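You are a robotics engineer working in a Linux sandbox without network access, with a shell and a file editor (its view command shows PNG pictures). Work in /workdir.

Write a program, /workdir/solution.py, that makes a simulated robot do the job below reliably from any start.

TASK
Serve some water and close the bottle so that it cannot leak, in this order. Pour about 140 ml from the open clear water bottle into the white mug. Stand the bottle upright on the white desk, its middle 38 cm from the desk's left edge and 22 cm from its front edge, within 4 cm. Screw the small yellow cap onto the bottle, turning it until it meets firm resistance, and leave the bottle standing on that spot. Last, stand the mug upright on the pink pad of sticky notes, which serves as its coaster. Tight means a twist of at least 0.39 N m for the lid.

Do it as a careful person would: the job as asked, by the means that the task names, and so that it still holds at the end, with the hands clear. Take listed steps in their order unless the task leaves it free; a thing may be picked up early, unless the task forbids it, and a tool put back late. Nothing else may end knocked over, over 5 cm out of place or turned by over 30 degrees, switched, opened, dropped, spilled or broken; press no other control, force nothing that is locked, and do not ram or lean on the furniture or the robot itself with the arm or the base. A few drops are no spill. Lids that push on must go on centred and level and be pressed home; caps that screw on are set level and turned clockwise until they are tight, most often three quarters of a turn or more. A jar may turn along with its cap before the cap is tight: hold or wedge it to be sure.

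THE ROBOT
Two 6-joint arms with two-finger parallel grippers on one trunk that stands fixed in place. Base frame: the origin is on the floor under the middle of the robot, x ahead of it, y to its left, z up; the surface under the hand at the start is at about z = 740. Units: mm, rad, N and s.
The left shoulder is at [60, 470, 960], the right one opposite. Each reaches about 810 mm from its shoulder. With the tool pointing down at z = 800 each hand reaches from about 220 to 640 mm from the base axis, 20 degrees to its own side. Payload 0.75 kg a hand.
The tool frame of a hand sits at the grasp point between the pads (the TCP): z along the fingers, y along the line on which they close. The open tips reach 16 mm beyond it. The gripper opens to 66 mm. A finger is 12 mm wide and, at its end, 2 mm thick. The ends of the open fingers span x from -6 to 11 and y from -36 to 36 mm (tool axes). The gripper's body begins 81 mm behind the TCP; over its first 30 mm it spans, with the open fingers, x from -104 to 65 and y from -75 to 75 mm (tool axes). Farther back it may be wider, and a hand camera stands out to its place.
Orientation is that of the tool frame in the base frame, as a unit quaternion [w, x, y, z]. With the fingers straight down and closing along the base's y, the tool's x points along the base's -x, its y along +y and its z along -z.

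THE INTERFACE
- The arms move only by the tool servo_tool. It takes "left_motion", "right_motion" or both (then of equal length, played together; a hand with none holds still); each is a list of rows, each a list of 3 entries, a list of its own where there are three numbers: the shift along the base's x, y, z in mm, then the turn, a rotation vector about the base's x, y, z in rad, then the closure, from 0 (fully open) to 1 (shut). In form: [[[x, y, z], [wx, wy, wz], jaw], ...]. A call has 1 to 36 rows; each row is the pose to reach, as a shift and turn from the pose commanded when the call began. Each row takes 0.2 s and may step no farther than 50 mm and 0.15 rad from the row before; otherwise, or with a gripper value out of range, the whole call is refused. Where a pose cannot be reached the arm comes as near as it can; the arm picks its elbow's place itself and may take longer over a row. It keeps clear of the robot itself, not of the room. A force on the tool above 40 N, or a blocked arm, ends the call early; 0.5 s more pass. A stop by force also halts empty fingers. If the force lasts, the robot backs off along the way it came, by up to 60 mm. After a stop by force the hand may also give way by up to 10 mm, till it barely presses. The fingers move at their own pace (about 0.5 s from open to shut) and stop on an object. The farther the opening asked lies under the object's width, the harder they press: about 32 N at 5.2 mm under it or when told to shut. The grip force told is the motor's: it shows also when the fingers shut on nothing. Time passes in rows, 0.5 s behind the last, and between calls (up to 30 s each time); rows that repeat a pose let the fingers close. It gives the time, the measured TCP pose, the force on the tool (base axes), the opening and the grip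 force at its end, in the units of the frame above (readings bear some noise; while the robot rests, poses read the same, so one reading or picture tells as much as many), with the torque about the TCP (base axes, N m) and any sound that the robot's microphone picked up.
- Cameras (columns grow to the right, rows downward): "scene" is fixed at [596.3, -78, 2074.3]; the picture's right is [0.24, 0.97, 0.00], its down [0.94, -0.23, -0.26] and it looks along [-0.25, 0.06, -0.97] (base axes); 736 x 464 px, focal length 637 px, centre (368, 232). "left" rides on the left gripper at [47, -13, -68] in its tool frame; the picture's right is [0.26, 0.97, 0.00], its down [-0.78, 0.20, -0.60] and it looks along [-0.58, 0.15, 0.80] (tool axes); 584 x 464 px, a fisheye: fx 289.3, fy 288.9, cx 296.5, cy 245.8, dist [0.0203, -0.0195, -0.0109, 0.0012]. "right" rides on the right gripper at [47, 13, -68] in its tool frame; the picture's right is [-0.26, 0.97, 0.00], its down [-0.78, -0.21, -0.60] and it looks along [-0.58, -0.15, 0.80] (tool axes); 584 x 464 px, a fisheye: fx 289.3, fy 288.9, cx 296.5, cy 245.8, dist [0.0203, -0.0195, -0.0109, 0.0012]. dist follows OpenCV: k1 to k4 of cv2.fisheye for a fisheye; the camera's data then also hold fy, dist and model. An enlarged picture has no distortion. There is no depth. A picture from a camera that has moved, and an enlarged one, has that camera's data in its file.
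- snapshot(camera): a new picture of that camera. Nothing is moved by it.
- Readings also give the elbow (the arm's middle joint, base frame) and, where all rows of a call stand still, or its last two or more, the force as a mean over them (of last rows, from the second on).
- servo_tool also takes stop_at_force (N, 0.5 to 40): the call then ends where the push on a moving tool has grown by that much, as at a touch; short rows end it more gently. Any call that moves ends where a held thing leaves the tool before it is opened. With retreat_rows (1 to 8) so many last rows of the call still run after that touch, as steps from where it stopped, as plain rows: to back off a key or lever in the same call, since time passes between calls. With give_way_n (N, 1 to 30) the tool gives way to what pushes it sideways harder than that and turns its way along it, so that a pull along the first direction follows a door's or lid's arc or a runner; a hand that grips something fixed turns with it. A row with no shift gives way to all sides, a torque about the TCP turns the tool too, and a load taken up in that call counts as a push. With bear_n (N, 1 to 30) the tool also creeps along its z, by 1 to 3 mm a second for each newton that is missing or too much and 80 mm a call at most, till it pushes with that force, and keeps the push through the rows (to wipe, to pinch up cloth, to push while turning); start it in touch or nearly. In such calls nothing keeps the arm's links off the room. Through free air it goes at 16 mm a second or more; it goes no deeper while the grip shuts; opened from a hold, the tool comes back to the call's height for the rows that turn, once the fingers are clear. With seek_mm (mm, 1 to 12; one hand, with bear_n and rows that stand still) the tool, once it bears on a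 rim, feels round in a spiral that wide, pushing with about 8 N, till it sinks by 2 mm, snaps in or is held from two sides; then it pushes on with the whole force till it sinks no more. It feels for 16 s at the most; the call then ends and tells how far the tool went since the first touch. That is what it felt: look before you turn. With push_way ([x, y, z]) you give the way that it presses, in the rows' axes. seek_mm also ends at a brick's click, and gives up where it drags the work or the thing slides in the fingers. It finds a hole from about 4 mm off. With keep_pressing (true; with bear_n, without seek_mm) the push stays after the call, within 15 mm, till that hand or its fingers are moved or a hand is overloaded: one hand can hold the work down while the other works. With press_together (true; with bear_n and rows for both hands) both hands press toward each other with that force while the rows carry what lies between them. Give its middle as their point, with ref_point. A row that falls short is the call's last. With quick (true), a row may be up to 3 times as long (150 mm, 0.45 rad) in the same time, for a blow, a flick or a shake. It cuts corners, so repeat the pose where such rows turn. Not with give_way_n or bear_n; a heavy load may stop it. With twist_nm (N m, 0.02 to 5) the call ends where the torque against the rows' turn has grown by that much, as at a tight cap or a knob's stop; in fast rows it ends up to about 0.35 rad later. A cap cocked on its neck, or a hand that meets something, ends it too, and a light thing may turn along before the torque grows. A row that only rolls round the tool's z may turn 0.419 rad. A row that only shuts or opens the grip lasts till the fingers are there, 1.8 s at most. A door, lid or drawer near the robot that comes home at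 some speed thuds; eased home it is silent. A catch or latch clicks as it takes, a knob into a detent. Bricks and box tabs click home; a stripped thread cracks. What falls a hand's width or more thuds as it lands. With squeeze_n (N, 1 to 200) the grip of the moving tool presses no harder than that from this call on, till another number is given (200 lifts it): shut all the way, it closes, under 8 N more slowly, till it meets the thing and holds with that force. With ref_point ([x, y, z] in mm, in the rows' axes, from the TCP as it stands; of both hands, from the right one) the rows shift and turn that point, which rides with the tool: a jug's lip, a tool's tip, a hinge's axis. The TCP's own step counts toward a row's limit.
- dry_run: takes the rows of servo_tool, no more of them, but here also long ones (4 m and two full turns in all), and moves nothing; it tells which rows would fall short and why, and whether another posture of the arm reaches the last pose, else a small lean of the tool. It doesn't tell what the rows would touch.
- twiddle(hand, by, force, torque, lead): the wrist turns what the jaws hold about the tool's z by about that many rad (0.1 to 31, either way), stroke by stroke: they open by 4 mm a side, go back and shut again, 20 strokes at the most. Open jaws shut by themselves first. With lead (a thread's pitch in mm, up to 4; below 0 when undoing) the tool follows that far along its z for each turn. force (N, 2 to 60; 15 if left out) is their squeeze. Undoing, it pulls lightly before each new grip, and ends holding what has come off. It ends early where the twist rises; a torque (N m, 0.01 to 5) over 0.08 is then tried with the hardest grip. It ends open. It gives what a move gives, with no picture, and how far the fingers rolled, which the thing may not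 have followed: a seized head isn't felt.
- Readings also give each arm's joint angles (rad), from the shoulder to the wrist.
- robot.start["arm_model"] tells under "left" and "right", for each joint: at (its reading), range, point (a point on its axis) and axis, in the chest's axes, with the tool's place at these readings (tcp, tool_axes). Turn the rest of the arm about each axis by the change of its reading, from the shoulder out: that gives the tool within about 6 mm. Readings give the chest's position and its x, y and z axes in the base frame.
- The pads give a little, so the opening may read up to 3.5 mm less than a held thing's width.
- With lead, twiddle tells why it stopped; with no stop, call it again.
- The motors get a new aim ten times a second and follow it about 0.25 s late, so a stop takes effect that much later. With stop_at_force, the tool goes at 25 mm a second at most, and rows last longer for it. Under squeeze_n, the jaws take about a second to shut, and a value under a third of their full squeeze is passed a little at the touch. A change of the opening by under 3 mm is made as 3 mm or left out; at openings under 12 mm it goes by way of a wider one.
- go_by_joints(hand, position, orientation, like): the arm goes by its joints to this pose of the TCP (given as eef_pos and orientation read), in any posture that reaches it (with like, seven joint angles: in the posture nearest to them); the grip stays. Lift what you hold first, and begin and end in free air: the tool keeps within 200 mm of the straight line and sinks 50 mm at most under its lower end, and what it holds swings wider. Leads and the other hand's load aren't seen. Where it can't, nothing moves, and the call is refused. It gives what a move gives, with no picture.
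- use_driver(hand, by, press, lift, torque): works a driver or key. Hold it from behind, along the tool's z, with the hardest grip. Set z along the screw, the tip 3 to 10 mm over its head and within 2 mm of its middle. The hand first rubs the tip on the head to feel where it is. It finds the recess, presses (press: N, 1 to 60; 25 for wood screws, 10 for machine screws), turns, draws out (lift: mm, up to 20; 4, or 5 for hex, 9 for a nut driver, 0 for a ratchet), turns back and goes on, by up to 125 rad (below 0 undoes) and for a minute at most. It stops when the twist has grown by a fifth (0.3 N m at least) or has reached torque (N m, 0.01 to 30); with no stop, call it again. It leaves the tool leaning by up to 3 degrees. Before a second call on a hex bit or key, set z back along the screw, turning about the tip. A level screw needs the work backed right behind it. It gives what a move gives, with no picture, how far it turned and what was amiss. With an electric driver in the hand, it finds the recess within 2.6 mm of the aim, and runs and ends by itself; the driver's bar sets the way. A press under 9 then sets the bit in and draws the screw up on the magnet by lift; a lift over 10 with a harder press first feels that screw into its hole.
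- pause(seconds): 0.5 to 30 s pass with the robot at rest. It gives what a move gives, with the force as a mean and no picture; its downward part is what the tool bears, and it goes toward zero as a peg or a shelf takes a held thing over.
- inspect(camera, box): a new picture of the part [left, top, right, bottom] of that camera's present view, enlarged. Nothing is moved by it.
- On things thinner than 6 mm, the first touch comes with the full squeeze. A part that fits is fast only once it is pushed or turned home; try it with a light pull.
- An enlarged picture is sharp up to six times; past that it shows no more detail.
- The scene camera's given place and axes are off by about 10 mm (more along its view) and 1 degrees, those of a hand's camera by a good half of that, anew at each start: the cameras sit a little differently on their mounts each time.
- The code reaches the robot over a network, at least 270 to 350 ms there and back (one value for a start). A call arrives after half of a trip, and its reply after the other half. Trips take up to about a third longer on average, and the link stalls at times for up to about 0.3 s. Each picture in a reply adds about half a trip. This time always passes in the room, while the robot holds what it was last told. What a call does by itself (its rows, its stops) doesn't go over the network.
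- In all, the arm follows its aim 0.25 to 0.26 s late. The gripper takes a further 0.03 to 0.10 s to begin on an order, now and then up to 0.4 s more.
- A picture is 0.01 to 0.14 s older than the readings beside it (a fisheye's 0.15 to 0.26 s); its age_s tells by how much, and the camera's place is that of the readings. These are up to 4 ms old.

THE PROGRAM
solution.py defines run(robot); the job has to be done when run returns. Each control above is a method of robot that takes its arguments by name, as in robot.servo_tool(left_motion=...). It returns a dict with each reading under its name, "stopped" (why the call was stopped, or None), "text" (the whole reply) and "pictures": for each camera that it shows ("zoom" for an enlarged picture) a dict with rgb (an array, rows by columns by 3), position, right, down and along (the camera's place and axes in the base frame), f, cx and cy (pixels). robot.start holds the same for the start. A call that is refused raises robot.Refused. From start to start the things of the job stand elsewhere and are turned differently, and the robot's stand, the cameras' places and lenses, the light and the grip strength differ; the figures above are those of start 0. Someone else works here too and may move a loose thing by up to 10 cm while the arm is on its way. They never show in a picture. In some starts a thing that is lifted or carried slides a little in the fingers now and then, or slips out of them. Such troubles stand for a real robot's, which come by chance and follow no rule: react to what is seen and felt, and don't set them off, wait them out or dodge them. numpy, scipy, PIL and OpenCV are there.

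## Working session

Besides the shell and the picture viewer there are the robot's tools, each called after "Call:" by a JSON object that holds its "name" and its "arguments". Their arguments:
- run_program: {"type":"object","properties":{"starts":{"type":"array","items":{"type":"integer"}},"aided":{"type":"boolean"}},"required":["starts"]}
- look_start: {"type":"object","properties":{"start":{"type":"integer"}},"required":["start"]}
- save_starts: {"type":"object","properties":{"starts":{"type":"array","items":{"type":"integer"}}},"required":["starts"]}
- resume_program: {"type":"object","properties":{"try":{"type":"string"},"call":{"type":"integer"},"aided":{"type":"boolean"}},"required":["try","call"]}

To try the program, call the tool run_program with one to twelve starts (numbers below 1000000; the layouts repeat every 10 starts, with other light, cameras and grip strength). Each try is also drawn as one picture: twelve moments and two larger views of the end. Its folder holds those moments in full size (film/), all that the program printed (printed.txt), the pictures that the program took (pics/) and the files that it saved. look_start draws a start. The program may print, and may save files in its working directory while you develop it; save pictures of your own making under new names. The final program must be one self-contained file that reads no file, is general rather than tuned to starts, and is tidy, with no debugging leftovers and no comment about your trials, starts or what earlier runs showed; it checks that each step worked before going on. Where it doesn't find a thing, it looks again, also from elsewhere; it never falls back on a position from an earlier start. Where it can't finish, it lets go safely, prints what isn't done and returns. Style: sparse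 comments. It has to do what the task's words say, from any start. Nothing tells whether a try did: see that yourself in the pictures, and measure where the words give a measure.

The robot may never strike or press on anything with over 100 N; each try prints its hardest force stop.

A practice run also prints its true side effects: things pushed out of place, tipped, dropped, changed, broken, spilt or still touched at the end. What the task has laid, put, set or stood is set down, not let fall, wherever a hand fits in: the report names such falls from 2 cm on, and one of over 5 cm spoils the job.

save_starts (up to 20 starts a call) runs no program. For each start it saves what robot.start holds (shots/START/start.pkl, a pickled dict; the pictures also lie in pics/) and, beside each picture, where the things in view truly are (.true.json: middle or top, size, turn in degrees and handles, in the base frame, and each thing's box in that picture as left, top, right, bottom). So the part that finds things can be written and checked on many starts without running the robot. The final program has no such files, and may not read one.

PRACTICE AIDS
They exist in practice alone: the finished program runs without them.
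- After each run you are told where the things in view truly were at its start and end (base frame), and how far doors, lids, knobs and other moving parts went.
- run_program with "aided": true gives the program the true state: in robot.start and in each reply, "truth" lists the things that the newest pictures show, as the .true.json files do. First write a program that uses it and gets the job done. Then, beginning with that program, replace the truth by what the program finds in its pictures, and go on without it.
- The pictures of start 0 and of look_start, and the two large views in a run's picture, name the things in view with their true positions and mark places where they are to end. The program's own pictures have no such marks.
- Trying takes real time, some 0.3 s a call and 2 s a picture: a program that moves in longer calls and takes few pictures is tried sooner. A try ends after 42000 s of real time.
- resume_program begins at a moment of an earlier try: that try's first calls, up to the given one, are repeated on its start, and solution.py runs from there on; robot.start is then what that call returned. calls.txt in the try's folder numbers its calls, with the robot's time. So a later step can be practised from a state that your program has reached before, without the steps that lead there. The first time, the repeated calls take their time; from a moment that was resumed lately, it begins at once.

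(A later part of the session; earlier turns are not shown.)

```bash
cd /workdir; cp src_v8/final_19of20.py solution.py; md5sum solution.py; wc -l src/*.py; cat src/e_job.py
```

```text
5f8a522b069cbb5efd586983f16ac2ff  solution.py
  169 src/a_geo.py
  320 src/b_arm.py
   75 src/c_cal.py
  209 src/d_see.py
   35 src/devrec.py
  812 src/e_job.py
   32 src/fake.py
   67 src/offline.py
   11 src/t_dev.py
   16 src/t_fric.py
   18 src/t_move.py
   23 src/t_survey.py
   27 src/vw.py
 1814 total


# ---------------------------------------------------------------- the job

WANTED = 140.0  # ml
FROM_FRONT, FROM_LEFT = 220.0, 380.0
TIGHT = 0.47  # N m: the 0.39 asked for and the wrist's own friction
SEATED = 14.6  # from the ring's middle to that of a cap that is set on, and to the lip
GRIP_HEIGHT = 80
TILTS = np.arange(0, 106, 15)
TRIES = 6
# The squeeze, the least and the most opening that mean a hold, and the weight in kg.
PICKS = {"bottle": (19, 44, 63, 0.3), "mug": (32, 0.6, 13, 0.42), "cap": (32, 27, 35, 0.0)}


def best(options, what):
    """Picks from (margin, penalty, choice) options; the narrower a margin, the more each mm of it counts."""
    good = [o for o in options if o[0] > 3]
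    if not good:
        raise Failed(f"there is no room {what}")
    return max(good, key=lambda o: 15 * math.log(o[0]) - o[1])[2]


def widest(options):
    return max(option[0] for option in options)


def turned(azimuth):
    return rot(UP, azimuth)


def side_grasp(height, pitch):
    return Grasp("bottle", UP * (height - RING.height), tool_axes(0, pitch * DEG), Arm.OPEN)


def cap_grasp(lean):
    R = tool_axes(0, (90 - lean) * DEG)
    return Grasp("cap", -R @ [lean / 8, 0, 11.2], R, 52)


def rim_grasps():
    return [Grasp("mug", (0, 37.4 * side, -25), tool_axes(0, pitch * DEG), 40)
            for pitch in (90, 75, 60) for side in (1, -1)]


def pouring(grasp, rim, azimuth, tilt):
    """The tool's pose with the bottle tipped to its left and the lip coming down over the mug."""
    W = turned(azimuth) @ rot(X, -np.asarray(tilt) * DEG)
    back = 8 + 130 * np.maximum(1 - np.asarray(tilt) / 60, 0) ** 1.5
    high = 28 + 215 * np.maximum(1 - np.asarray(tilt) / 90, 0) ** 1.2
    lip = rim - times(back, heading(azimuth + math.pi / 2)) + times(high, UP)
    return grasp.tool(lip - apply(W, [0, 11, SEATED]), W)


class Job:
    def __init__(self, robot):
        self.room, readings = Room(), dict(robot.start)
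        self.left, self.right = self.arms = [Arm(robot, readings, self.room, side) for side in ("left", "right")]
        self.left.other, self.right.other = self.right, self.left
        self.outlines = {"bottle": RING, "mug": RIM, "cap": CAP}
        self.places, self.goal, self.surveys = self.room.places, None, 0
        self.poured, self.tipping = 0.0, None

    # -- looking

    def park(self, arm):
        if norm(arm.pose()[0] - PARK[arm.side][:3]) > 20:
            arm.travel(*station(PARK[arm.side]))
        if arm.adrift:
            arm.anchor()

    def survey(self):
        """Looks round with both hands, from other places each time, and finds the things and the bottle's spot."""
        shift, views = heading(2.5 * self.surveys) * 25 * bool(self.surveys), []
        self.surveys += 1
        for arm in self.arms:
            self.park(arm)
        for arm in self.arms[::-1]:
            own = []
            for p, R in map(station, SURVEY[arm.side]):
                with suppress(Failed):
                    arm.travel(p + shift, R)
                own.append(arm.look())
            self.park(arm)
            arm.lens, arm.fingers = own[0], finger_mask(own)
            for view in own:
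                view.hidden = arm.fingers
            views += own
        calibrate(self.arms, views)
        middle, span, found = np.array([440, 20, self.room.desk]), (260, 330), {}
        for name, shape in self.outlines.items():
            found[name], score = shape.search(views, middle + UP * shape.height, span, 9)
            dbg(name, found[name], round(score, 2))
            if score < shape.clear:
                raise Failed(f"the {name} wasn't found")
        desk = np.mean([place[2] - self.outlines[name].height for name, place in found.items()]) - 1.5
        found["pad"] = find_pad(views, flat(middle) + UP * (desk + 10), span)
        if found["pad"] is None:
            raise Failed("the pad wasn't found")
        corner, along_left, along_front = desk_corner(views, desk)
        self.room.desk, self.goal = desk, corner + FROM_FRONT * along_left + FROM_LEFT * along_front
        self.room.fill(clutter(views, corner, along_left, along_front, found.values()))
        self.places.update(found)
        self.see_handle(views)
        dbg("pad", found["pad"], "goal", self.goal)

    def see_handle(self, views):
        scores = handle_scores(views, self.places["mug"])
        self.room.handle = scores.argmax() * 5 * DEG if scores.max() > 0.2 else None
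        dbg("handle", scores.max(), scores.argmax() * 5)

    def find(self, arm, name):
        """Looks for a thing that may not be where it was, from one place after another."""
        self.room.lost.add(name)
        views, old = [], self.places[name]
        for p, R in sorted(map(station, SURVEY[arm.side]), key=lambda pose: norm(pose[0] + pose[1][:, 2] * 150 - old)):
            with suppress(Failed):
                arm.travel(p, R)
                views.append(arm.look())
            if len(views) < 3:
                continue
            span = 45 + 30 * len(views)
            if name == "pad":
                place = find_pad(views, old, span + 60)
            else:
                shape = self.outlines[name]
                place, score = shape.search(views, flat(old) + UP * (self.room.desk + shape.height + 4), span, 9)
                dbg("find", name, place, score)
                place = place if score > shape.clear else None
            if place is not None:
                self.places[name] = place
                self.room.lost.discard(name)
                if name == "mug":
                    self.see_handle(views)
                return
        raise Failed(f"the {name} wasn't found again")

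    def still_there(self, arm, name):
        """Takes a close look at a thing, and looks for it if it has gone."""
        shape, span = (RING_SIDE, (40, 16, 7)) if name == "bottle" else (self.outlines[name], (16, 16, 0))
        old = self.places[name]
        view = arm.zoom(old, 1.5 * shape.radius + 18)
        place, score = shape.locate([view], old, span, turned(bearing(old - view.p)))
        shift = flat(place - old)
        dbg("look", arm.side, name, place, place - old, round(score, 2), name == "bottle")
        # An outline right where it is expected needn't be as clear.
        if norm(shift) > 14 or score < shape.clear * min(0.3 + norm(shift) / 14, 1):
            self.find(arm, name)
            return False
        self.places[name] = old + shift
        if name == "mug" and self.room.handle is None:
            self.see_handle([view])
        return True

    # -- taking, carrying and setting down

    def radial(self, arm, place):
        return bearing(place - arm.chain.shoulder)

    def azimuth(self, arm, grasp):
        return bearing(grasp.thing(*arm.pose())[1][:, 0])

    def beneath(self, arm):
        """Where a held thing would stand if it went straight down."""
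        return flat(arm.grasp.thing(*arm.pose())[0]) + UP * self.places[arm.grasp.name][2]

    def reach(self, arm, grasp, place, azimuths, ignore=()):
        """The margins for coming down to a thing at each of the azimuths."""
        p, R = grasp.approach(place, turned(azimuths))
        return arm.margins(p, R, ignore=[grasp.name, *ignore], opening=grasp.opening)

    def take(self, arm, name, plan):
        """Comes down on a thing, looking at it on the way, and grips it. The plan lists grasps and azimuths."""
        newtons, least, most, _ = PICKS[name]
        for _ in range(6):
            if name in self.room.lost:
                self.find(arm, name)
            grasp, azimuth = best(plan(), f"to take the {name}")
            arm.jaw = 1 - grasp.opening / Arm.OPEN

            def stage(i):
                p, R = grasp.approach(self.places[name], turned(azimuth))
                return p[i], R[i]

            arm.travel(*stage(0))
            if not self.still_there(arm, name):
                continue
            arm.follow([stage(1)])
            if not self.still_there(arm, name):
                continue
            for i, step in ((2, 15), (4, 12)):
                arm.follow([stage(i)], step=step)
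                arm.trim(stage(i)[0], within=1.2, tries=3)
            width = arm.shut(newtons)
            dbg("took", name, width, arm.pose()[0] - stage(4)[0], np.degrees(azimuth), grasp.R[2, 2])
            if least < width < most:
                return Grasp(name, grasp.offset + UP * (arm.pose()[0] - stage(4)[0]), grasp.R, grasp.opening)
            arm.open(grasp.opening)
            arm.follow([stage(1)])
        raise Failed(f"the {name} couldn't be gripped")

    def lift(self, arm, name, plan):
        if not arm.grasp:
            arm.grasp, arm.load = self.take(arm, name, plan), PICKS[name][3]
            if name == "mug" and self.room.handle is not None:
                arm.grasp.handle = self.room.handle - self.azimuth(arm, arm.grasp)
            if name == "cap":
                self.back_out(arm, arm.grasp)
            else:
                arm.shift(UP * 25, step=10)
        self.check_hold(arm)

    def check_hold(self, arm):
        if arm.read("grip_width") < PICKS[arm.grasp.name][1]:
            raise Failed(f"the {arm.grasp.name} has slipped out")

    def carry(self, arm, ends, azimuths, margins, penalties):
        """Takes a held thing upright to the best of several ends, at their height if it can. Gives the end's index."""
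        grasp, now = arm.grasp, self.azimuth(arm, arm.grasp)
        start, floor = grasp.thing(*arm.pose())[0], self.room.desk + self.outlines[grasp.name].height
        part, options = np.r_[np.linspace(0, 1, 12), 1], []
        for rise, extra in itertools.product((60, 125, 240), (0, -2 * math.pi, 2 * math.pi)):
            places = start + part[:, None] * (ends - start)[..., None, :]
            places[..., :-1, 2] = np.maximum(places[..., :-1, 2], floor + rise)
            swing = wrap(azimuths - now) + extra
            p, R = grasp.tool(places, turned(now + swing[:, None] * part))
            detours = np.abs(floor + rise - ends[..., 2]) / 12 + np.abs(swing)
            options += zip(np.minimum(arm.margins(p, R, ignore=["pad"]), margins), penalties + detours,
                           zip(range(len(p)), p, R))
        i, p, R = best(options, f"to carry the {grasp.name}")
        arm.follow(list(zip(p, R)), step=16, turn=0.08)
        self.check_hold(arm)
        return i

    def set_down(self, arm, place, azimuth):
        """Lowers a held thing till it stands, and lets go."""
        grasp = arm.grasp
        p, R = grasp.tool(place, turned(azimuth))
        for i, rise in enumerate(np.arange(arm.pose()[0][2] - p[2] - 9, -25, -9)):
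            before = arm.pose()[0][2]
            arm.follow([(p + UP * rise, R)], step=4, onward=i > 0)
            dbg("lowered", round(rise), arm.pose()[0] - p, np.degrees(log(arm.pose()[1] @ R.T)), arm.read("contact_force"))
            if i and before - arm.pose()[0][2] < 4.5:
                break
        else:
            raise Failed(f"the {grasp.name} found nothing to stand on")
        arm.load = 0.0
        arm.relax()
        self.places[grasp.name] = flat(grasp.thing(*arm.pose())[0]) + UP * place[2]
        if grasp.name == "mug":
            self.room.handle = None if grasp.handle is None else grasp.handle + azimuth
        arm.open(grasp.opening)
        self.back_out(arm, grasp)

    def put_down(self, arm, place, spread):
        """Sets a held thing down on a place or, for want of room, at some distance from it."""
        azimuths = np.arange(-180, 180, 5) * DEG
        for end in [place, *(place + circle(8) * spread)]:
            margins = self.reach(arm, arm.grasp, end, azimuths)
            if margins.max() > 3:
                break
        self.set_down(arm, end, azimuths[self.carry(arm, end + UP * 62, azimuths, margins, 0)])

    def back_out(self, arm, grasp):
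        """Takes the hand away from a thing's place, the way that it comes to it."""
        p, R = arm.pose()
        if grasp.name == "bottle":
            p = p - flat(R[:, 2]) * 45 + UP * 45
            arm.follow([(p, R), (p + UP * 110, R)], step=15)
        else:
            arm.shift(UP * 70 if grasp.name == "mug" else -R[:, 2] * 140, step=13)

    def margin_if(self, name, place, *plans):
        """The narrowest margin of the plans if a thing stood at another place; the mug with its handle to the left."""
        now = self.places[name], self.room.handle
        self.places[name], self.room.handle = place, math.pi / 2 if name == "mug" else now[1]
        margin = min(widest(plan()) for plan in plans)
        self.places[name], self.room.handle = now
        return margin

    def better_place(self, name, offset, *plans):
        """A free place for a thing, near an offset from the bottle's spot, that leaves room for the plans."""
        middle = flat(self.goal) + [*offset, self.room.desk + self.outlines[name].height + 1.5]
        cells = plan_cells(middle, 70, 35).reshape(-1, 3)
        free = self.room.distance(flat(cells) + UP * (self.room.desk + 10), [name] + ["handle"] * (name == "mug")) > 50
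        cells = cells[free & (norm(flat(cells - self.spot())) > 90)]
        return best([(self.margin_if(name, c, *plans), norm(c - middle) / 30, c) for c in cells], f"for the {name}")

    def fetch(self, name, place, grasps):
        """Moves a thing that can't be taken as its job needs, with whichever hand and grasp has room."""
        azimuths = np.arange(-180, 180, 10) * DEG

        def plan(arm):
            options = []
            for rank, grasp in enumerate(grasps):
                there = self.reach(arm, grasp, place, azimuths).max()
                here = self.reach(arm, grasp, self.places[name], azimuths)
                options += [(min(m, there), rank, (grasp, a)) for m, a in zip(here, azimuths)]
            return options

        arm = max(self.arms[::-1], key=lambda a: widest(plan(a)))
        self.lift(arm, name, lambda: plan(arm))
        self.put_down(arm, place, 20)
        self.still_there(arm, name)
        self.park(arm)

    # -- the mug

    def plan_mug(self, target):
        """A grasp on the rim, away from the handle, with which the mug can also be set down on the target."""
        arm, rim, options = self.left, self.places["mug"], []
        azimuths = np.arange(-180, 180, 10) * DEG
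        for rank, grasp in enumerate(rim_grasps()):
            there = self.reach(arm, grasp, target, azimuths, ["handle", "pad", "other arm"]).max()
            here = self.reach(arm, grasp, rim, azimuths, ["other arm"] + ["handle"] * (self.room.handle is None))
            options += [(min(m, there), rank // 2 * 3.75 + abs(wrap(a - self.radial(arm, rim))), (grasp, a))
< truncated lines 333-525 >
...ottle(False))
            self.put_down(arm, self.spot(), 9)
            self.still_there(arm, "bottle")
        if self.off_spot():
            raise Failed("the bottle isn't on its spot")

    # -- the cap

    def plan_stroke(self, grasp, ring):
        """The longest run of azimuths through which the hand can turn the cap, and the margins for setting it on."""
        arm = self.right
        azimuths = self.radial(arm, ring) + np.arange(165, -166, -5) * DEG
        W = turned(azimuths)[:, None]
        turning, setting = (
            arm.margins(*grasp.tool(ring + apply(W, places), W), ignore=["bottle", "other arm"], opening=46)
            for places in ([(0, 0, SEATED)], [(0, 0, 32), (24, 0, 32)]))
        runs = ndimage.label(turning > 12)[0]
        longest = (runs > 0) & (runs == np.bincount(runs, runs > 0).argmax())
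        return azimuths[longest], setting[longest]

    def plan_turning(self, ring):
        """A grasp of the cap that leans no more than is needed for a good stroke over the bottle."""
        options = []
        for lean in (0, 6, 10, 14, 18, 22):
            stroke, setting = self.plan_stroke(cap_grasp(lean), ring)
            options.append((min(setting.max(initial=0), len(stroke), 20), 0.3 * lean, cap_grasp(lean)))
        return best(options, "to turn the cap")

    def plan_hold(self, ring):
        """A grasp with which the left hand steadies the bottle under the turning right one."""
        turning = self.plan_turning(ring)
        stroke = self.plan_stroke(turning, ring)[0]
        sweep = self.right.chain.ik(*turning.tool(ring + UP * SEATED, turned(stroke[::6])))[0]
        other, options = self.right.balls(sweep, turning, 46), []
        azimuths = self.radial(self.left, ring) + np.arange(-80, 81, 5) * DEG
        for height, pitch in itertools.product((105, 122), (15, 8, 24)):
            grasp = side_grasp(height, pitch)
            p, R = grasp.tool(ring, turned(azimuths)[:, None])
            margins = np.minimum(self.reach(self.left, grasp, ring, azimuths, ["other arm"]),
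                                 self.left.margins(p, R, ignore=["bottle"], other=other))
            options += [(m, abs(pitch - 15) / 3 + (height - 105) / 2, (grasp, a)) for m, a in zip(margins, azimuths)]
        return options

    def plan_cap(self):
        arm, place, grasp = self.right, self.places["cap"], self.plan_turning(self.places["bottle"])
        sides = np.arange(-150, 151, 10) * DEG
        margins = self.reach(arm, grasp, place, self.radial(arm, place) + sides)
        return [(m, abs(side), (grasp, self.radial(arm, place) + side)) for m, side in zip(margins, sides)]

    def free_cap(self):
        now, self.places["bottle"] = self.places["bottle"], self.spot()
        try:
            place = self.better_place("cap", (-130, -40), self.plan_cap)
        finally:
            self.places["bottle"] = now
        self.fetch("cap", place, [cap_grasp(lean) for lean in (0, 15, -15, 28, -28, 40)])

    def upside_down(self):
        cap, W = self.right.grasp.thing(*self.right.pose())
        view = self.right.zoom(cap, 36)
        held, score = CAP.locate([view], cap, (9, 4, 9), W)
        dbg("hollow", (held - cap) @ W, round(score, 2), round(hollowness(view, held), 2))
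        return score > CAP.clear and hollowness(view, held) > 2.4

    def hand_over(self, grasp):
        """Passes the cap to the left hand, which takes it from the other side and across the right one's fingers."""
        left, right, cap = self.left, self.right, np.array([330, 0, self.room.desk + 340])
        W = tool_axes(*choices(np.arange(50, 131, 10), (-20, 0, 20), np.arange(-180, 180, 20)) * DEG)
        p, R = right.grasp.approach(cap, W @ rot(unit(X + Y), math.pi))
        margins = np.minimum(right.margins(p, R, ignore=["other arm"]),
                             left.margins(*grasp.approach(cap, W), ignore=["other arm"]))
        W, p, R = best(zip(margins, np.abs(W[:, 2, 1]) * 5, zip(W, p[:, -1], R[:, -1])), "to pass the cap")
        right.travel(p, R)
        left.open(grasp.opening)
        cap = right.grasp.thing(*right.pose())[0]
        far, near = list(zip(*grasp.approach(cap, W)))[:2]
        left.travel(*far)
        left.follow([near])
        cap, score = CAP.locate([left.zoom(cap, 45)], cap, (14, 14, 14), W)
        dbg("pass", (cap - right.grasp.thing(*right.pose())[0]) @ W, round(score, 2), W[:, 2], W[:, 1], margins.max())
        if score < CAP.clear:
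            raise Failed("the cap can't be seen in the other hand")
        left.follow([grasp.tool(cap, W)], step=10)
        left.trim(grasp.tool(cap, W)[0], within=1.2)
        if left.shut(PICKS["cap"][0]) > PICKS["cap"][1]:
            left.grasp = grasp
        empty = right if left.grasp else left
        empty.open(grasp.opening)
        self.back_out(empty, grasp)
        self.park(empty)
        self.park(empty.other)

    def flip(self):
        """Sets the held cap down the other way up."""
        arm, grasp, azimuths = self.left, cap_grasp(28), np.arange(-180, 180, 5) * DEG

        def plan():
            return [(self.reach(arm, grasp, self.places["cap"], azimuths, ["other arm"]).max(),)]

        self.places["cap"] = self.better_place("cap", (-125, 20), self.plan_cap, plan)
        self.hand_over(grasp)
        if not arm.grasp:
            raise Failed("the left hand missed the cap")
        arm.travel(*grasp.tool(arm.pose()[0] - UP * 60, turned(self.radial(arm, arm.pose()[0]))))
        self.recover()

    def align(self):
        """Sees the held cap and the bottle's ring in one picture, so that the camera's bias cancels."""
        arm, ring = self.right, self.places["bottle"]
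        cap, W = arm.grasp.thing(*arm.pose())
        view = arm.zoom((cap + ring) / 2, 46)
        held, cap_score = CAP.locate([view], cap, (9, 4, 9), W)
        seen, ring_score = RING.locate([view], ring, (12, 12, 0))
        dbg("align", (held - cap) @ W, round(cap_score, 2), seen - ring, round(ring_score, 2))
        if cap_score < CAP.clear or norm(held - cap) > 11:
            raise Failed("the cap has slid in the fingers")
        if ring_score < RING.clear:
            raise Failed("the bottle's neck can't be seen")
        # One picture tells depth poorly, and the neck hides the far half of the ring.
        held = CAP.locate([view], held - UP * np.clip((held - cap)[2] / 2, -2, 2), (3, 2, 0), W)[0]
        arm.grasp.offset -= (held - cap) @ W
        self.places["bottle"] = seen - W[:, 0] * 1.6

    def seated(self):
        """Whether the cap is down on the neck. If the hand is too high for that, it may have slid down to it."""
        arm, level = self.right, self.places["bottle"][2] + SEATED + 3.3
        self.check_hold(arm)
        cap, W = arm.grasp.thing(*arm.pose())
        if cap[2] > level:
            held, score = CAP.locate([arm.zoom(cap, 36)], cap - UP * 4, (0, 1.5, 7), W)
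            dbg("seated?", (held - cap) @ W, round(score, 2), held[2] - level)
            if score > CAP.clear and held[2] < cap[2] - 1.5:
                arm.grasp.offset -= (held - cap) @ W
                cap = held
        return cap[2] <= level

    def seat(self, azimuth):
        """Sets the cap level on the bottle's neck, feeling round if it stays on the lip."""
        arm = self.right

        def over(height, out=0):
            place = self.places["bottle"] + UP * (SEATED + height) + heading(azimuth) * out
            return arm.grasp.tool(place, turned(azimuth))

        arm.travel(*arm.chain.fk(arm.chain.ik(*over(17, 24))[0] - np.eye(6)[1] * 0.08))
        for _ in range(3):
            arm.follow([over(17, 24)], step=10)
            self.align()
            with suppress(Failed):
                arm.follow([over(17), over(11)], step=4)
                arm.trim(over(11)[0], within=0.5)
                arm.shift(UP * (over(-3)[0] - arm.pose()[0]), step=2.5)
            dbg("pressed", arm.pose()[0] - over(0)[0], arm.read("contact_force"))
            self.check_hold(arm)
            if norm(flat(arm.pose()[0] - over(0)[0])) < 4:
                if not self.seated():
                    arm.feel()
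                    dbg("felt", arm.pose()[0] - over(0)[0], arm.readings["stopped"])
                break
            arm.shift(UP * (over(19)[0] - arm.pose()[0]), step=5)
        if not self.seated():
            raise Failed("the cap didn't go on the neck")

    def regrip(self, azimuths):
        """Lets go of the cap on the neck and goes round it, deeper if it had slid toward the fingertips."""
        arm, grasp = self.right, self.right.grasp
        arm.relax()
        place = grasp.thing(*arm.pose())[0]
        grasp.offset[2] = min(grasp.offset[2], 13.0)
        arm.open(46)
        with suppress(Failed):
            arm.follow([grasp.tool(place, turned(a)) for a in azimuths], turn=0.14)
        arm.grasp = grasp

    def twist(self):
        """The torque with which the cap resists."""
        along = self.right.told()[1][:, 2]
        return float(np.dot(self.right.read("torque"), along) / along[2])

    def screw(self, stroke):
        """Turns the cap clockwise, stroke by stroke, till it resists firmly."""
        arm, grasp, total, felt = self.right, self.right.grasp, 0.0, []
        if grasp.offset[2] > 14.5:
            self.regrip([self.azimuth(arm, grasp)])
        for strokes in itertools.count():
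            place = grasp.thing(*arm.pose())[0]
            start, angle, firm = stroke.mean() + wrap(self.azimuth(arm, grasp) - stroke.mean()), 0.0, bool(felt)
            arm.shut(PICKS["cap"][0])
            self.check_hold(arm)

            def at(degrees):
                down = 1 + degrees / 120 + min(len(felt) / 3, 7)
                return grasp.tool(place - UP * down, turned(start - degrees * DEG))

            span, tight = (start - stroke[-1]) / DEG, False
            while angle < span - 1 and not tight:
                onward, angle = angle > 0, min(angle + (4 if firm else 60), span)
                stopped = arm.follow([at(angle)], turn=0.07, onward=onward, twist_nm=0.5 if firm else 0.18)
                if stopped:
                    angle += wrap(start - angle * DEG - self.azimuth(arm, grasp)) / DEG
                self.check_hold(arm)
                firm = bool(stopped) or self.twist() > 0.18
                if self.twist() > 0.3:
                    felt.append(self.twist())
                dbg("turn", round(total + angle), round(self.twist(), 2), stopped, arm.pose()[0] - at(angle)[0], self.left.read("torque"), self.left.read("grip_width"))
                # The bottle may begin to turn along before the twist has its full reserve.
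                tight = self.twist() > TIGHT + 0.08 or len(felt) > 8 and np.median(felt[-5:]) > TIGHT
                if len(felt) == 12:
                    self.left.shut(PICKS["bottle"][0] + 3)
            total += angle
            if tight and total > 100:
                print(f"The cap resists with {self.twist():.2f} N m after {total:.0f} degrees.")
                return
            if tight or total > 900 or strokes > 12:
                arm.follow([at(degrees) for degrees in np.linspace(angle, 0, 20)], turn=0.1)
                raise Failed("the cap sits askew" if tight else "the cap doesn't get tight")
            self.regrip(stroke[::-1])

    def close(self):
        arm = self.right
        self.stand()
        if widest(self.plan_cap()) < 4:
            self.park(arm)
            self.free_cap()
        self.lift(arm, "cap", self.plan_cap)
        if self.upside_down():
            self.flip()
            self.lift(arm, "cap", self.plan_cap)
            if self.upside_down():
                raise Failed("the cap is still upside down")
        self.park(arm)
        self.take(self.left, "bottle", lambda: self.plan_hold(self.places["bottle"]))
        stroke, setting = self.plan_stroke(arm.grasp, self.places["bottle"])
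        if self.off_spot() or len(stroke) < 10:
            raise Failed("the bottle has been moved")
        self.seat(stroke[np.argmax(setting > min(setting.max() - 2, 22))])
        self.screw(stroke)
        self.outlines["bottle"], arm.grasp = CAPPED, None
        del self.places["cap"]

    # -- finishing

    def check_bottle(self):
        """Clears the hands and sees that the closed bottle stands on its spot."""
        self.recover()
        self.find(self.right, "bottle")
        self.stand()
        self.park(self.right)

    def recover(self, look_round=False):
        """Empties both hands and parks them, so that a step can begin afresh."""
        self.untip()
        if self.right.grasp and self.left.jaw == 1:
            with suppress(Failed):
                self.right.shift(UP * 20)
            self.park(self.right)
        for arm in sorted(self.arms, key=lambda a: (bool(a.grasp), a.jaw == 1, a is self.left)):
            name = arm.grasp and arm.grasp.name
            if name and arm.read("grip_width") > PICKS[name][1]:
                self.put_down(arm, self.places[name], 50)
            else:
                if name:
                    self.places[name] = self.beneath(arm)
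                    self.room.lost.add(name)
                if name or arm.jaw == 1 or arm.pose()[0][2] < self.room.desk + 240:
                    arm.withdraw()
            self.park(arm)
        for name in sorted(self.room.lost.union(self.places.keys() - {"pad"} if look_round else ())):
            arm = self.left if name == "mug" else self.right
            self.find(arm, name)
            self.park(arm)

    def let_go(self):
        """Sets what couldn't be taken back straight down, if the desk is free there."""
        for arm in self.arms:
            if arm.grasp and not self.tipping:
                self.check_hold(arm)
                place, azimuth = self.beneath(arm), self.azimuth(arm, arm.grasp)
                if self.reach(arm, arm.grasp, place, np.array([azimuth]))[0] > 0:
                    self.set_down(arm, place, azimuth)


def run(robot):
    job = Job(robot)
    steps = [("finding the things", job.survey), ("pouring", job.pour), ("standing the bottle", job.stand),
             ("closing the bottle", job.close), ("letting go of the bottle", job.check_bottle),
             ("standing the mug on the pad", job.serve), ("clearing the hands", job.check_bottle)]
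    for i, (what, step) in enumerate(steps):
        for attempt in range(TRIES):
            try:
                dbg("==", what, job.left.readings["time"])
                if attempt:
                    job.recover(look_round=attempt > 1)
                step()
                break
            except (Failed, robot.Refused) as trouble:
                print(f"Trouble while {what}: {trouble}")
        else:
            for ending in (job.recover, job.let_go, job.recover):
                with suppress(Failed, robot.Refused):
                    ending()
            print("Not done:", ", ".join(name for name, _ in steps[i:]))
            return
    print("Done.")
```

```bash
cd /workdir; sed -n 330,530p src/e_job.py
```

```text
        ends = target + UP * 52 - short * apply(turned(azimuths), unit(flat(arm.grasp.offset)))
        there = np.maximum(self.reach(arm, arm.grasp, target, azimuths, ["pad"]), 8 if short else 0)
        off = np.abs(wrap(azimuths + arm.grasp.handle - handle)) if handle and arm.grasp.handle else 0 * azimuths
        return azimuths[self.carry(arm, ends, azimuths, there, 15 * off)]

    def see_pad(self):
        """Whether the pad lies where it did; if not, its place is brought up to date."""
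        old = self.places["pad"]
        if not pad_shows(self.left.zoom(old, 75), old):
            dbg("pad None", old)
            self.find(self.right, "pad")
            self.park(self.right)
        return norm(self.places["pad"] - old) < 15

    def serve(self):
        arm, rise = self.left, UP * (RIM.height + 1.5)
        self.lift_mug(self.places["pad"] + rise)
        for _ in range(3):
            self.bring_mug(self.places["pad"] + rise, 97)
            if self.see_pad():
                break
        azimuth = self.bring_mug(self.places["pad"] + rise)
        overhang = 0 if arm.grasp.handle is None else 6 * heading(azimuth + arm.grasp.handle)
        self.set_down(arm, self.places["pad"] + rise - overhang, azimuth)
        self.still_there(arm, "mug")
        bare = find_pad([arm.look()], self.places["pad"], 180)
        if bare is not None:
            self.places["pad"] = bare
        if norm(flat(self.places["mug"] - self.places["pad"])) > 20:
            raise Failed("the mug isn't on the pad")

    # -- pouring

    def spot(self):
        """Where the ring is to be: over the goal, or a little nearer if the cap would be hard to reach there."""
        way = flat(self.right.chain.shoulder - self.goal)
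        return self.goal + unit(way) * np.clip(norm(way) - 523, 0, 23) + UP * (RING.height + 1.5)

    def off_spot(self):
        return "bottle" in self.room.lost or norm(flat(self.places["bottle"] - self.goal)) > 32

    def pour_options(self, grasp):
        """Points to pour onto and azimuths, with the margin and the penalty of each pair."""
        side, extra = choices(np.arange(-75, -5, 3) * DEG, (0, 10, 20))
        rims, azimuths = self.places["mug"] + times(extra, UP), self.radial(self.right, self.places["mug"]) + side
        p, R = pouring(grasp, rims[:, None], azimuths[:, None], TILTS)
        margins = self.right.margins(p, R, grasp=grasp, opening=58, ignore=["mug", "other arm"])
        return rims, azimuths, margins, 0.8 * extra + 3 * np.abs(side + 0.7)

    def plan_bottle(self, ahead=True):
        """A grasp from the side with which the bottle can also be poured from and stood on its spot."""
        arm, options, sides = self.right, [], np.arange(-70, -5, 5) * DEG
        for pitch in (20, 15, 27):
            grasp, ring = side_grasp(GRIP_HEIGHT, pitch), self.places["bottle"]
            later = self.reach(arm, grasp, self.spot(), self.radial(arm, self.spot()) + sides, ["other arm"]).max()
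            if ahead:
                later = min(later, self.pour_options(grasp)[2].max())
            here = self.reach(arm, grasp, ring, self.radial(arm, ring) + sides, ["other arm"])
            options += [(min(m, later), abs(pitch - 20) / 2 + 5 * abs(side + 0.5),
                         (grasp, self.radial(arm, ring) + side)) for m, side in zip(here, sides)]
        return options

    def plan_view(self, target, way, pitches, other=None):
        """A pose of the left hand whose camera looks at a point from about the given side."""
        arm = self.left
        azimuth, pitch, distance = choices(np.arange(-180, 180, 10) * DEG, pitches, (230, 270, 310))
        R = tool_axes(azimuth, pitch * DEG)
        p = arm.vantage(target, distance, R)
        off = np.abs(wrap(bearing(p + apply(R, arm.lens.mount[0]) - target) - way))
        margins = arm.margins(p[:, None], R[:, None], other=other) - 100 * (off > 100 * DEG)
        return best(zip(margins, 8 * off ** 2 + distance / 15 + abs(pitch - pitches[1]) / 3, zip(p, R)), "to look")

    def make_room(self):
        """Sets the bottle and the mug elsewhere if they stand where they can't be worked with."""
        if self.margin_if("mug", self.spot() + Y * 600, lambda: self.plan_bottle(False)) < 5.5:
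            self.fetch("bottle", self.better_place("bottle", (90, 0), lambda: self.plan_bottle(False)),
                       [side_grasp(height, pitch) for height in (105, 80, 122) for pitch in (20, 35, 8)])
        plans = self.plan_bottle, lambda: self.plan_hold(self.spot())
        if min(widest(plan()) for plan in plans) < 5.5 or norm(flat(self.places["mug"] - self.spot())) < 90:
            place = self.better_place("mug", (-50, 140), *plans)
            self.lift_mug(place)
            self.set_down(self.left, place, self.bring_mug(place, handle=math.pi / 2))
            self.still_there(self.left, "mug")
            self.park(self.left)
        if norm(flat(self.places["cap"] - self.spot())) < 70:
            self.free_cap()

    def note_slide(self, slide):
        """Takes into account how the bottle has moved in the fingers; too far, and it is to be gripped anew."""
        self.right.grasp.offset -= slide
        if RING.height + self.right.grasp.offset[2] > GRIP_HEIGHT + 30:
            raise Failed("the bottle has slid down in the fingers")

    def see_slide(self, way):
        """Looks at the lifted bottle from the side."""
        ring = self.right.grasp.thing(*self.right.pose())[0]
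        self.left.travel(*self.plan_view(ring - UP * 30, way, (45, 55, 65)))
        view = self.left.zoom(ring - UP * 35, 75)
        seen, score = RING.locate([view], ring - UP * 35, (0, 18, 52), turned(bearing(ring - view.p)))
        dbg("slide", seen - ring, round(score, 2))
        if score < RING.clear:
            raise Failed("the bottle's neck can't be seen")
        self.note_slide(UP * (seen - ring))

    def aim(self):
        """Brings the bottle next to the mug, and the left camera over the mug."""
        arm = self.right
        for _ in range(3):
            rims, azimuths, margins, penalties = self.pour_options(arm.grasp)
            ends = arm.grasp.thing(*pouring(arm.grasp, rims, azimuths, 0))[0]
            i = self.carry(arm, ends, azimuths, margins, penalties)
            extra, way = rims[i] - self.places["mug"], azimuths[i] + math.pi / 2
            self.see_slide(way)
            sweep = arm.balls(arm.chain.ik(*pouring(arm.grasp, rims[i], azimuths[i], TILTS))[0])
            self.left.travel(*self.plan_view(self.places["mug"] - UP * 15, way, (84, 90, 96), sweep))
            if self.still_there(self.left, "mug"):
                return self.places["mug"] + extra, azimuths[i]
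            self.park(self.left)
        raise Failed("the mug doesn't stay in its place")

    def gauge(self):
        """The water in the mug in ml, as the left camera sees it; also follows the bottle's neck."""
        self.check_hold(self.right)
        old = self.places["mug"]
        ring, W = self.right.grasp.thing(*self.right.pose())
        middle, radius = ((2 * old + ring) / 3, 56 + norm(ring - old) / 2) if self.tipping else (old, 62)
        view = self.left.zoom(middle, radius)
        rim, score = RIM.locate([view], old, (10, 10, 0))
        if score < RIM.clear or norm(rim - old) > 8:
            self.untip()
            self.find(self.left, "mug")
            raise Failed("the mug has been moved")
        sideways = norm(np.cross(unit(ring - view.p), W[:, 2]))
        if self.tipping and sideways > 0.35:
            seen, clear = RING.locate([view], ring - W[:, 2] * 22, (14, 0, 44), W)
            dbg("  ring", (seen - ring) @ W, round(clear, 2), round(sideways, 2), self.right.grasp.offset)
            if clear > 0.33:
                self.note_slide((seen - ring) @ W * [0.6, 0, min(2 * sideways ** 2, 0.7)])
        depth, strength = water_line(view, RIM.locate([view], rim, (3, 3, 5))[0])
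        dbg("gauge", rim, round(score, 2), depth, round(strength, 3), self.left.readings["time"])
        return 3.9 * (88 - depth) if strength > 0.014 else 0.0

    def tip(self, tilts, **options):
        grasp, (rim, azimuth, _) = self.right.grasp, self.tipping
        self.tipping = rim, azimuth, tilts[-1]
        self.right.follow([pouring(grasp, rim, azimuth, tilt) for tilt in tilts], **options)

    def untip(self):
        if self.tipping:
            self.tip(np.linspace(self.tipping[2], 0, 16)[1:], turn=0.13)
            self.tipping = None

    def pour(self):
        """Tips the bottle by small steps, watching the water rise in the mug."""
        self.make_room()
        self.lift(self.right, "bottle", self.plan_bottle)
        rim, azimuth = self.aim()
        self.poured = max(self.poured, self.gauge())
        self.tipping, tilt = (rim, azimuth, 0), 45.0
        self.tip(np.linspace(0, tilt, 10))
        while self.poured < WANTED - 10 and tilt < 108:
            self.tip([tilt])
            while self.poured < WANTED - 8 and tilt < 108:
                ml_per_degree = np.interp(tilt, [50, 70, 78, 83], [5, 7, 15, 22])
                tilt += np.clip((WANTED - self.poured) / 3.2, 3.5, 22) / ml_per_degree
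                self.tip([tilt], onward=True)
                self.poured = max(self.poured, self.gauge())
                dbg("tilt", round(tilt, 1), self.poured, self.right.pose()[0] - self.right.chain.fk(self.right.goal)[0])
            self.tip([tilt - 7, tilt - 14], turn=0.13)
            self.right.load = 0.16
            self.right.call("pause", seconds=1.5)
            self.poured = self.gauge() or self.poured
        self.untip()
        print(f"The mug holds about {self.poured:.0f} ml.")

    def stand(self):
        arm = self.right
        if arm.grasp or self.off_spot():
            self.park(self.left)
            self.lift(arm, "bottle", lambda: self.plan_bottle(False))
            self.put_down(arm, self.spot(), 9)
            self.still_there(arm, "bottle")
        if self.off_spot():
            raise Failed("the bottle isn't on its spot")

    # -- the cap

    def plan_stroke(self, grasp, ring):
        """The longest run of azimuths through which the hand can turn the cap, and the margins for setting it on."""
        arm = self.right
        azimuths = self.radial(arm, ring) + np.arange(165, -166, -5) * DEG
        W = turned(azimuths)[:, None]
        turning, setting = (
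            arm.margins(*grasp.tool(ring + apply(W, places), W), ignore=["bottle", "other arm"], opening=46)
            for places in ([(0, 0, SEATED)], [(0, 0, 32), (24, 0, 32)]))
        runs = ndimage.label(turning > 12)[0]
        longest = (runs > 0) & (runs == np.bincount(runs, runs > 0).argmax())
        return azimuths[longest], setting[longest]

    def plan_turning(self, ring):
        """A grasp of the cap that leans no more than is needed for a good stroke over the bottle."""
```

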